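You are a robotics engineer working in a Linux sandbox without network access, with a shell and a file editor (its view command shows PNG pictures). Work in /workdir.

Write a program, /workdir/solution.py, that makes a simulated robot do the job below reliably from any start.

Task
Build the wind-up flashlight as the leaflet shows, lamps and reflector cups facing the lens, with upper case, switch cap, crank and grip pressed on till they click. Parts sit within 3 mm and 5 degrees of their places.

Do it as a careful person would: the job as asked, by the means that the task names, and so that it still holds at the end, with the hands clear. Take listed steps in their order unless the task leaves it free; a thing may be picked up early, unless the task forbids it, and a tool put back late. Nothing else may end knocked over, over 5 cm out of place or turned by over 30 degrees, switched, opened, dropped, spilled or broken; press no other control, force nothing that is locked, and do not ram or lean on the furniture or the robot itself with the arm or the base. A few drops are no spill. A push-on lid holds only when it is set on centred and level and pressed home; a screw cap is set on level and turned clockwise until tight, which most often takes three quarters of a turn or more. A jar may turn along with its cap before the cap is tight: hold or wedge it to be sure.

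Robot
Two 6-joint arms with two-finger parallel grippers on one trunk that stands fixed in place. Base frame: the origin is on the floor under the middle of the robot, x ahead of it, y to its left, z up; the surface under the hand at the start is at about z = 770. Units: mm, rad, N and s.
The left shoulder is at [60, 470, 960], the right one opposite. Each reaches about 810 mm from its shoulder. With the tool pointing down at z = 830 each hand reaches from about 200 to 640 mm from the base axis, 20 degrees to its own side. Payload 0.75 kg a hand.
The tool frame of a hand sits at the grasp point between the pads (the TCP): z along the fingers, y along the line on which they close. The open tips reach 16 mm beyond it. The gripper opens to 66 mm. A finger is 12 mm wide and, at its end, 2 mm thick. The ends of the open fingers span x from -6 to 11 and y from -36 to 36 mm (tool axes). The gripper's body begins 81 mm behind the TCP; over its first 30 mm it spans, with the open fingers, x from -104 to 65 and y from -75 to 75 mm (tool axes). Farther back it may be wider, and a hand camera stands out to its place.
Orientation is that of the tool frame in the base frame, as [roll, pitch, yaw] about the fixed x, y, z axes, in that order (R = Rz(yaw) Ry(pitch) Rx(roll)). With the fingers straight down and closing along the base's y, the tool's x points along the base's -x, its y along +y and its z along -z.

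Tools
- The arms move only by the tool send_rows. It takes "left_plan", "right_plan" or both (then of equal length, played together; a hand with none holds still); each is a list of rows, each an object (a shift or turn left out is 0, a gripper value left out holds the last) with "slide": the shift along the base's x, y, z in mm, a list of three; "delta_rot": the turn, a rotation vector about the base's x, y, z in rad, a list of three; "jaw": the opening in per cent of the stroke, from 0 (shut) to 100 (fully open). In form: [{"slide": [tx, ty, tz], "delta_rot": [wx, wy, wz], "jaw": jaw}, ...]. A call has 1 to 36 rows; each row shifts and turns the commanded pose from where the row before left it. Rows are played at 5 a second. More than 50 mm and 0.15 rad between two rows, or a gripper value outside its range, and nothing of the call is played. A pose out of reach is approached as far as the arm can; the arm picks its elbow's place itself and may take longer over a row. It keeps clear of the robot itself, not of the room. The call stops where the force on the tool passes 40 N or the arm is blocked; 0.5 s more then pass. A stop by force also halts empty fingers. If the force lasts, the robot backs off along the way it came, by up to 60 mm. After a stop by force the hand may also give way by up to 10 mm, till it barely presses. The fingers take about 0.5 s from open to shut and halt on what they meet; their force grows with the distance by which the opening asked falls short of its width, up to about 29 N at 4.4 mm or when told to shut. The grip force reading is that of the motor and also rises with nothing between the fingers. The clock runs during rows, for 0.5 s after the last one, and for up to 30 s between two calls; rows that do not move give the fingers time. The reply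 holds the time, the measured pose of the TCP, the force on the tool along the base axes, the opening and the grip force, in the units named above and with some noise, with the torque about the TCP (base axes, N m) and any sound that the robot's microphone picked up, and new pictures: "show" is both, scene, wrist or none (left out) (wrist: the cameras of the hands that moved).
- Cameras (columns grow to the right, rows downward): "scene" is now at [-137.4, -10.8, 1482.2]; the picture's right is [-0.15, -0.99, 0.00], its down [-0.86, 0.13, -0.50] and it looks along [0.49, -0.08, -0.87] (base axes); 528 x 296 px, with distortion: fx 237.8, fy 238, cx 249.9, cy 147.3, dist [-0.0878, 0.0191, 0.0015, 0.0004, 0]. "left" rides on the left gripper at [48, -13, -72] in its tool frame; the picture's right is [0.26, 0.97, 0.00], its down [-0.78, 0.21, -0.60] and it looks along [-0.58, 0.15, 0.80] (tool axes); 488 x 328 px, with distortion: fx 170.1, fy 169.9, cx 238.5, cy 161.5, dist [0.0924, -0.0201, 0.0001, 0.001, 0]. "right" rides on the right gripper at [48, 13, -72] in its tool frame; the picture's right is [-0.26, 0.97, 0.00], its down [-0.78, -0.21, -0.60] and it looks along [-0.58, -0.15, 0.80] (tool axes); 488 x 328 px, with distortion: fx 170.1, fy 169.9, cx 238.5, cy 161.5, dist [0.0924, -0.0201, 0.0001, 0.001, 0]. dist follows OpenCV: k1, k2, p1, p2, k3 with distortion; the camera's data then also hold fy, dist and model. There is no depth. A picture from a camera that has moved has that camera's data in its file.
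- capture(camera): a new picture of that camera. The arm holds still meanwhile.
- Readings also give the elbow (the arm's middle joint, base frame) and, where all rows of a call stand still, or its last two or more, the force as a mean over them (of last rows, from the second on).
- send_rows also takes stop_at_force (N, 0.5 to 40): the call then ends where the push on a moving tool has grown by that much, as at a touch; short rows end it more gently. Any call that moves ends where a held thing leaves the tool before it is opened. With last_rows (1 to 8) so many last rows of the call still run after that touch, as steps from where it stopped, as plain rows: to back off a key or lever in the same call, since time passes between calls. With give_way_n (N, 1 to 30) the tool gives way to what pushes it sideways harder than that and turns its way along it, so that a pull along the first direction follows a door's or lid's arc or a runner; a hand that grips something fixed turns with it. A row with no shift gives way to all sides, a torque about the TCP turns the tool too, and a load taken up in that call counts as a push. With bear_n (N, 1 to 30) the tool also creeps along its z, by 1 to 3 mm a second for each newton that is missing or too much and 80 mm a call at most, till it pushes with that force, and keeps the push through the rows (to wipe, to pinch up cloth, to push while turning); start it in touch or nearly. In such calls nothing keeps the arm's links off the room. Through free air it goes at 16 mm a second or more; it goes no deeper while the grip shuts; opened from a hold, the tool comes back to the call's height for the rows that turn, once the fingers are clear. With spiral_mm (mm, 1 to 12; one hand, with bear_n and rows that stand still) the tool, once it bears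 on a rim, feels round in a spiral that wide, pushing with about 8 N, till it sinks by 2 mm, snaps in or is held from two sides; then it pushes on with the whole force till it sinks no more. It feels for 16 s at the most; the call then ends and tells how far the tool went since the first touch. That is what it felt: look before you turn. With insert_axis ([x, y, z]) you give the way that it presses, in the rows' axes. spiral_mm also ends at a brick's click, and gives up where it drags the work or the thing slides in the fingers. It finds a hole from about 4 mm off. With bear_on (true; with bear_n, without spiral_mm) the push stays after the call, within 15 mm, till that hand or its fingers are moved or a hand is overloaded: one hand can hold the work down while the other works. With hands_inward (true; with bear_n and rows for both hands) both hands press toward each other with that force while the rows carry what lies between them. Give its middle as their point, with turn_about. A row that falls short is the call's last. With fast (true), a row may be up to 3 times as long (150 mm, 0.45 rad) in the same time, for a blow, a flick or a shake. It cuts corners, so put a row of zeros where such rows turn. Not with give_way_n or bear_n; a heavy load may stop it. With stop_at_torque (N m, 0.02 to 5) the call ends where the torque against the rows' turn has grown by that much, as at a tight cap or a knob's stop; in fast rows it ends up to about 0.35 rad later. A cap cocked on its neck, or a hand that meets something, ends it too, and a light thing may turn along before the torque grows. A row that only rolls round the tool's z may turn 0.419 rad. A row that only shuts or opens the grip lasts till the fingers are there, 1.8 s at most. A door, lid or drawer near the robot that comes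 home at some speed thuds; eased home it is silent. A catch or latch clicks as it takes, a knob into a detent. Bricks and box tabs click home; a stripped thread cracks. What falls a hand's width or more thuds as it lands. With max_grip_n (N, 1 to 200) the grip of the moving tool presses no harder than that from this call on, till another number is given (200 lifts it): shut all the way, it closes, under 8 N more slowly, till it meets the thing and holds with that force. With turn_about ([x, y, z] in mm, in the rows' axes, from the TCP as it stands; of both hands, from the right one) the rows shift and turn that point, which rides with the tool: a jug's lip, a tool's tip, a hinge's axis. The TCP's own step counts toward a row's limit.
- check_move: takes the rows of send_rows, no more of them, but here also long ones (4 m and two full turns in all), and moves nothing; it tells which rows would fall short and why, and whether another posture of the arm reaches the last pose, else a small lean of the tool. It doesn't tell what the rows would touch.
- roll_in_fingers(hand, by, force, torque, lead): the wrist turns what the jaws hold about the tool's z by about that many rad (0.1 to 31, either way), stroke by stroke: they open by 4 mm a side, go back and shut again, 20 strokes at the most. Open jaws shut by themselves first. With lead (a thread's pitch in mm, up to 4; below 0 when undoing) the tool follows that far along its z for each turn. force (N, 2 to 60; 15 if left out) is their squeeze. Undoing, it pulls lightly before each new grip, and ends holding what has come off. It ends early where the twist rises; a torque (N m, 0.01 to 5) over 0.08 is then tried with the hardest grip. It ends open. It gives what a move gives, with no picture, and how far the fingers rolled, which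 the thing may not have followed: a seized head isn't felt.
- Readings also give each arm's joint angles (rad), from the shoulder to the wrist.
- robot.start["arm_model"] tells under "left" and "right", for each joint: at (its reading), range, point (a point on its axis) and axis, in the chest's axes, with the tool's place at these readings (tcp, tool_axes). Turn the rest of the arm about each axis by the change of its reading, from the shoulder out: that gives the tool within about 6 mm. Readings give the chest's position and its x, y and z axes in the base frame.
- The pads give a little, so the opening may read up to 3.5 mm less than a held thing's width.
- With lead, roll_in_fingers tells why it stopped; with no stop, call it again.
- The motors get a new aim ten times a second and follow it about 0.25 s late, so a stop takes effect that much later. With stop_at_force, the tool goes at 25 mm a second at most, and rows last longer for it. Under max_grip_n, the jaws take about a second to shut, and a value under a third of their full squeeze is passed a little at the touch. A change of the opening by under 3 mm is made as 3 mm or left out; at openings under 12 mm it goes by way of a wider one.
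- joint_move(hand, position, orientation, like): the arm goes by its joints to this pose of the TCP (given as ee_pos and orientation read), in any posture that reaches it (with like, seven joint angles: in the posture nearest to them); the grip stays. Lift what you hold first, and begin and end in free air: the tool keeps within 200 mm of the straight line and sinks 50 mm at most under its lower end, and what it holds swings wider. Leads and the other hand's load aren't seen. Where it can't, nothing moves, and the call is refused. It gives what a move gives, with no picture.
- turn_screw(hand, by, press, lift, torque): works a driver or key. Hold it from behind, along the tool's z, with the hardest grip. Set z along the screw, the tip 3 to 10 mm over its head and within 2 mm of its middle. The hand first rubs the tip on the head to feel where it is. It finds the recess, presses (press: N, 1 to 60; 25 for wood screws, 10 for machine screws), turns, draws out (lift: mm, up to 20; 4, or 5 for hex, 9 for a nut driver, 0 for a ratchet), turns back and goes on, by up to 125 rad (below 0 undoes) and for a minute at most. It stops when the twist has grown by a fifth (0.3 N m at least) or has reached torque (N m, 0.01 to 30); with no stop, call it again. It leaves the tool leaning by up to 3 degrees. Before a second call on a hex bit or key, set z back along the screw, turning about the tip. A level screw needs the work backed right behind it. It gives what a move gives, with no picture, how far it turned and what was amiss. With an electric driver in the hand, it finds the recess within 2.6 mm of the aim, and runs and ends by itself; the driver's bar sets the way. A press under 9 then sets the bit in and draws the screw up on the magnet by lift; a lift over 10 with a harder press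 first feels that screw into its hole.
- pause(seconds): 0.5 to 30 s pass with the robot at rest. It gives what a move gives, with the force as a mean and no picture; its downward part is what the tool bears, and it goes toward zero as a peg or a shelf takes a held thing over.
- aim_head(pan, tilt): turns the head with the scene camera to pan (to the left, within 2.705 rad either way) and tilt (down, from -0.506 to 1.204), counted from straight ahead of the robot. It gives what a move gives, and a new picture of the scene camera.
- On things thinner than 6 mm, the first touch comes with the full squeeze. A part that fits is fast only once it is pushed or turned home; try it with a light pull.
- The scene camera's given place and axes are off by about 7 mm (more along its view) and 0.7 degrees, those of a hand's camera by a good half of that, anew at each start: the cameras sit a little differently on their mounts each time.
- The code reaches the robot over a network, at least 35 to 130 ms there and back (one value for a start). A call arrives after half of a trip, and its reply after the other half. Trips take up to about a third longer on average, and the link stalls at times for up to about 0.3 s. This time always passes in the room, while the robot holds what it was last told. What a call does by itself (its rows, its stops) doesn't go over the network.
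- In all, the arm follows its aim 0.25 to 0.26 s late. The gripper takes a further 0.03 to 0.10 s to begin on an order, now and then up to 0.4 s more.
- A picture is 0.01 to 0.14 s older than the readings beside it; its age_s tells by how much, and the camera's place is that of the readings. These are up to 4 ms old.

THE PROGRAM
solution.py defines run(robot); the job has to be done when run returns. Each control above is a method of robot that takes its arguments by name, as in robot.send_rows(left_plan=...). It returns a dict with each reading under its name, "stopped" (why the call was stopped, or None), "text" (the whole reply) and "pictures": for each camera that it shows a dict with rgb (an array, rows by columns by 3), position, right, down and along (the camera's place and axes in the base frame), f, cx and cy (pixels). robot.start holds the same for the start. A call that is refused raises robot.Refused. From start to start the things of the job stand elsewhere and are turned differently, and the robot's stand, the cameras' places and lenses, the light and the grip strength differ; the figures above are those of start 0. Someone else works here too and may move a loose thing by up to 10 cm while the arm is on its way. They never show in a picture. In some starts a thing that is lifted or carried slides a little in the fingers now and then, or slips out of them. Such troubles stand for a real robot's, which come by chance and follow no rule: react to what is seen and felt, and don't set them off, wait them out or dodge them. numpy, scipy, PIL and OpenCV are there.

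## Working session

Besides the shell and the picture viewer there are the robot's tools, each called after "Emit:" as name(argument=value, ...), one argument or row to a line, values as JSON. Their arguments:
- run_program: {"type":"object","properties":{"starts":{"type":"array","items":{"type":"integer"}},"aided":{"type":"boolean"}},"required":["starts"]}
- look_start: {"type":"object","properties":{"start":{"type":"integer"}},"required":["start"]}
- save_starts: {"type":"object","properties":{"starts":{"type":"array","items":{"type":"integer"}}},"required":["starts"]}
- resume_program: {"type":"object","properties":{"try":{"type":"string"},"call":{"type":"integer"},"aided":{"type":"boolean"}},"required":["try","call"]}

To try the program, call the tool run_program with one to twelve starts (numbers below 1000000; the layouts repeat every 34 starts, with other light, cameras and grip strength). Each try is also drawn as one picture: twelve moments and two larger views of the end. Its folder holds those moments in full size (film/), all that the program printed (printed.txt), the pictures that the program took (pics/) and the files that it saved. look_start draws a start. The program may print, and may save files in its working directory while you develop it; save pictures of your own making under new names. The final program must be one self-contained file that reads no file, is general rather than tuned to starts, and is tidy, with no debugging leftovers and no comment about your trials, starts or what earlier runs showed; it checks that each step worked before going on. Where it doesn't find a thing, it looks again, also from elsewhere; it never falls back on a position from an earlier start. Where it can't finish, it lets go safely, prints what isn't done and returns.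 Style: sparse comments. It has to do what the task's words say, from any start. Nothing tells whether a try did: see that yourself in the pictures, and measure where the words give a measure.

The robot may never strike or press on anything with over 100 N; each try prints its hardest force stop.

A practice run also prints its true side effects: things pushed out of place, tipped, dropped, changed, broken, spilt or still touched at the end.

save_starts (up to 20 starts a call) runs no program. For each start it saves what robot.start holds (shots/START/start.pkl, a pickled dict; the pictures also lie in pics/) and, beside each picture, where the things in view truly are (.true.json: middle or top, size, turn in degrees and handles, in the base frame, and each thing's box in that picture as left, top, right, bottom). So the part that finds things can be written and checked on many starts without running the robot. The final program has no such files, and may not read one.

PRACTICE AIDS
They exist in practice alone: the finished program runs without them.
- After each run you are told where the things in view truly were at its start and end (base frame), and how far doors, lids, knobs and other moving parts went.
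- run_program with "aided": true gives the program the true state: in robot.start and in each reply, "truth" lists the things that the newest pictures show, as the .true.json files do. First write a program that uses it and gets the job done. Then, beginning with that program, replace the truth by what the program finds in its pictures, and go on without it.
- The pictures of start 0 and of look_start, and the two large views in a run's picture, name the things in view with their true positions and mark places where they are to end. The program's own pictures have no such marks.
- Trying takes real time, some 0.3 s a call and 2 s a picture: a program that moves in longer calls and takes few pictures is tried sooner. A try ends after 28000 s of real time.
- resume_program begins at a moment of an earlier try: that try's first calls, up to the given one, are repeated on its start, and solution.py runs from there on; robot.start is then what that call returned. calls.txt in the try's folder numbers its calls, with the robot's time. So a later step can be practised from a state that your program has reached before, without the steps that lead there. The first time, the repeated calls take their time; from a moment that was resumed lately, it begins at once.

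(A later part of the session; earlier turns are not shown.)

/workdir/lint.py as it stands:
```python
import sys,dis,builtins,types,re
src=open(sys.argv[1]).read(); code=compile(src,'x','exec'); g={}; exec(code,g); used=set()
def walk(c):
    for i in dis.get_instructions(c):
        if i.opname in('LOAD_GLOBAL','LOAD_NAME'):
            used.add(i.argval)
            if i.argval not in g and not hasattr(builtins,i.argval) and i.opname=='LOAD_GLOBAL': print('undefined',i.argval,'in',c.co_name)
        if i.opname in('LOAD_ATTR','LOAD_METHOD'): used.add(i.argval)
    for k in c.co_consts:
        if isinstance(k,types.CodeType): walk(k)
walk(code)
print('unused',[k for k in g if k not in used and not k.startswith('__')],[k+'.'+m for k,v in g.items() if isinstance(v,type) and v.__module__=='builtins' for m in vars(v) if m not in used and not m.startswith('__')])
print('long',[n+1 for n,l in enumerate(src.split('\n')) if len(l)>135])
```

View /workdir/v/face.png

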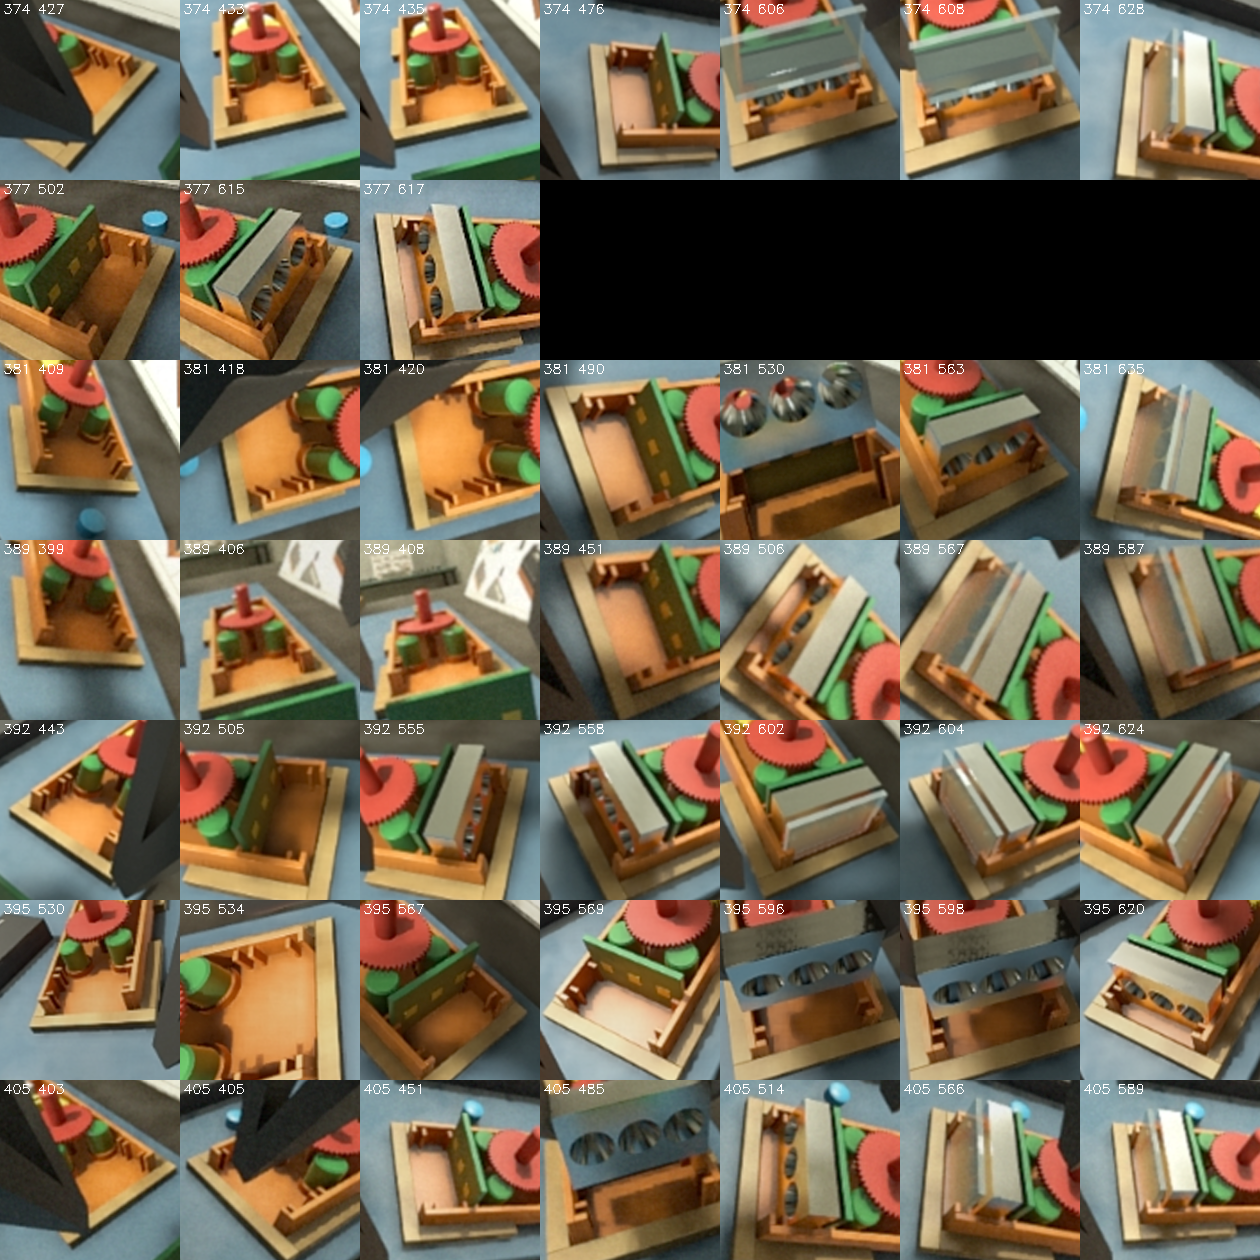

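View /workdir/v/m381.png

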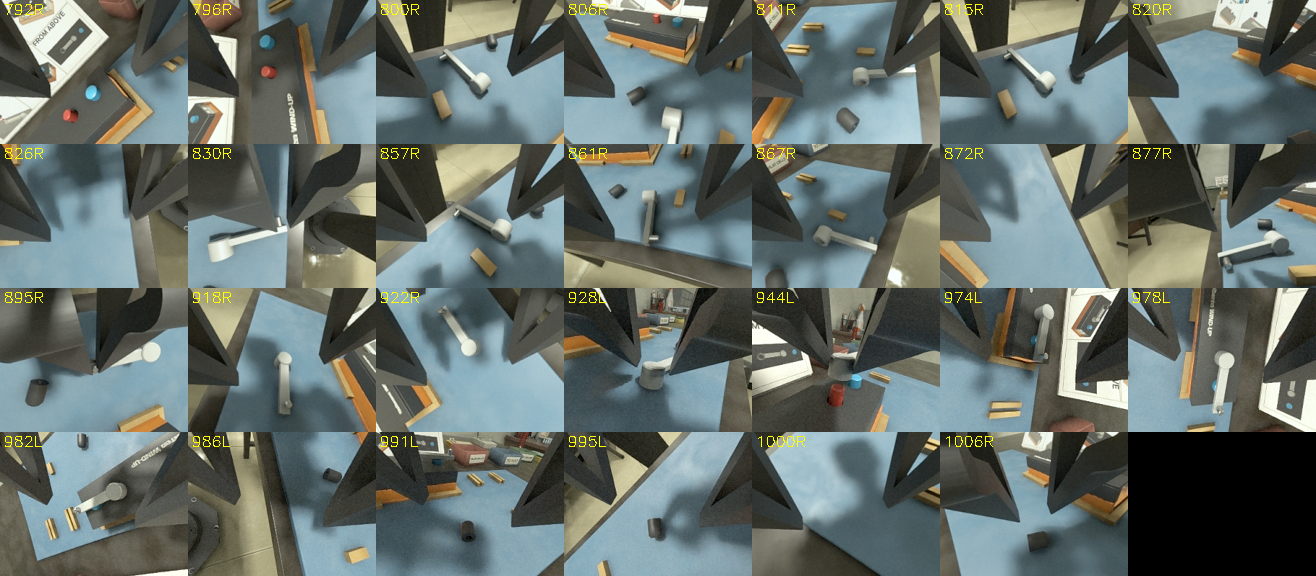

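View /workdir/v/m402.png

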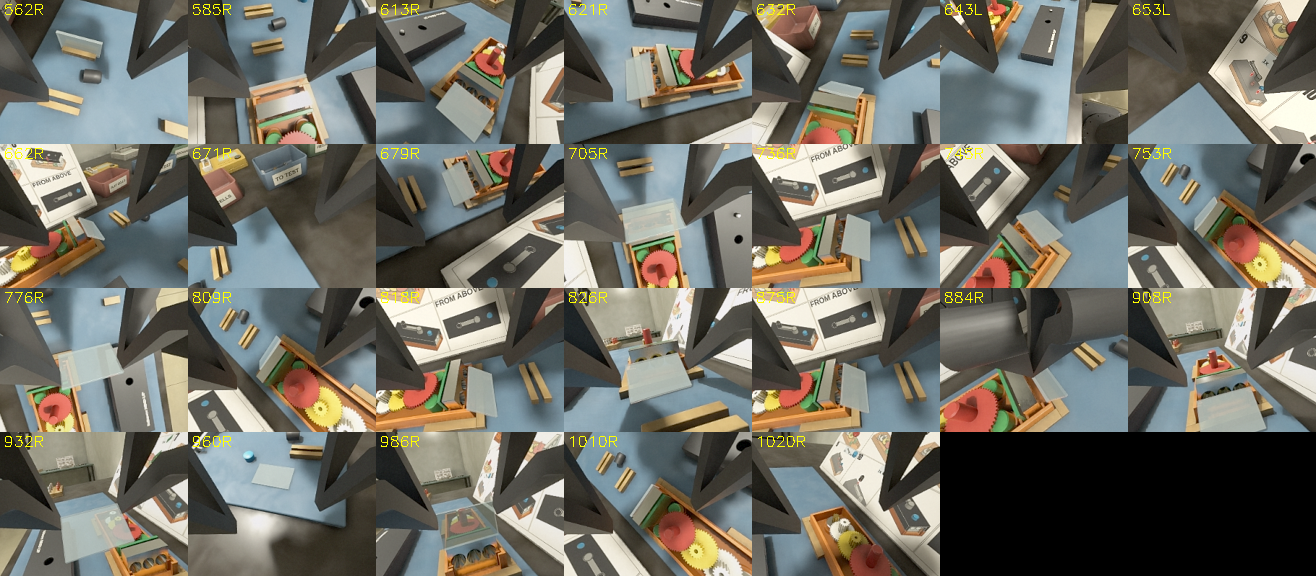

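```bash
cd /workdir; cmp solution.py cand_063.py && echo "solution.py = tested file"; python lint.py solution.py; grep -n "#" solution.py | grep -v -- "-----" | cut -c1-170; echo ---; grep -n -i -E "truth|pickle|open\(|imwrite|debug|todo|trial|/workdir|print\(" solution.py | cut -c1-150
```

```text
solution.py = tested file
unused ['run'] []
long []
217:# For each stuff: its two log colour ratios, their spread, and its range of log brightness against the mat's.
548:# The bench has its origin under the middle of the lower case, on the mat; x points to the lens.
658:PLATES = BOARD, REFLECTOR, LENS  # side by side, so that a fit is easily drawn to a neighbour's edges
676:CRANK.costs += 1.5 * (CRANK.grasps[:, 0, 0] < -0.5)  # with its arm toward the camera, its pitch hardly shows
678:# The leaflet's steps: each part, and its place on the part that bears it. The crank's weight tips the drive gear
679:# on its pin, so its arm is set over the switch cap, which keeps that tilt under 5 degrees.
1198:FIRM_WIDTH = 10.0  # a narrower pinch cannot press a part home
1641:# Where each arm looks on its side of the bench, and from which direction.
---
2333:                print(f'{part.name}: {trouble}')
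2403:                print(f'crank: {trouble}')
2428:        print('The flashlight is built.')
2430:        print(f'Stopped: {trouble}. Not mounted:', ', '.join(p.name for p in builder.parts if not p.built) or 'nothing')
```

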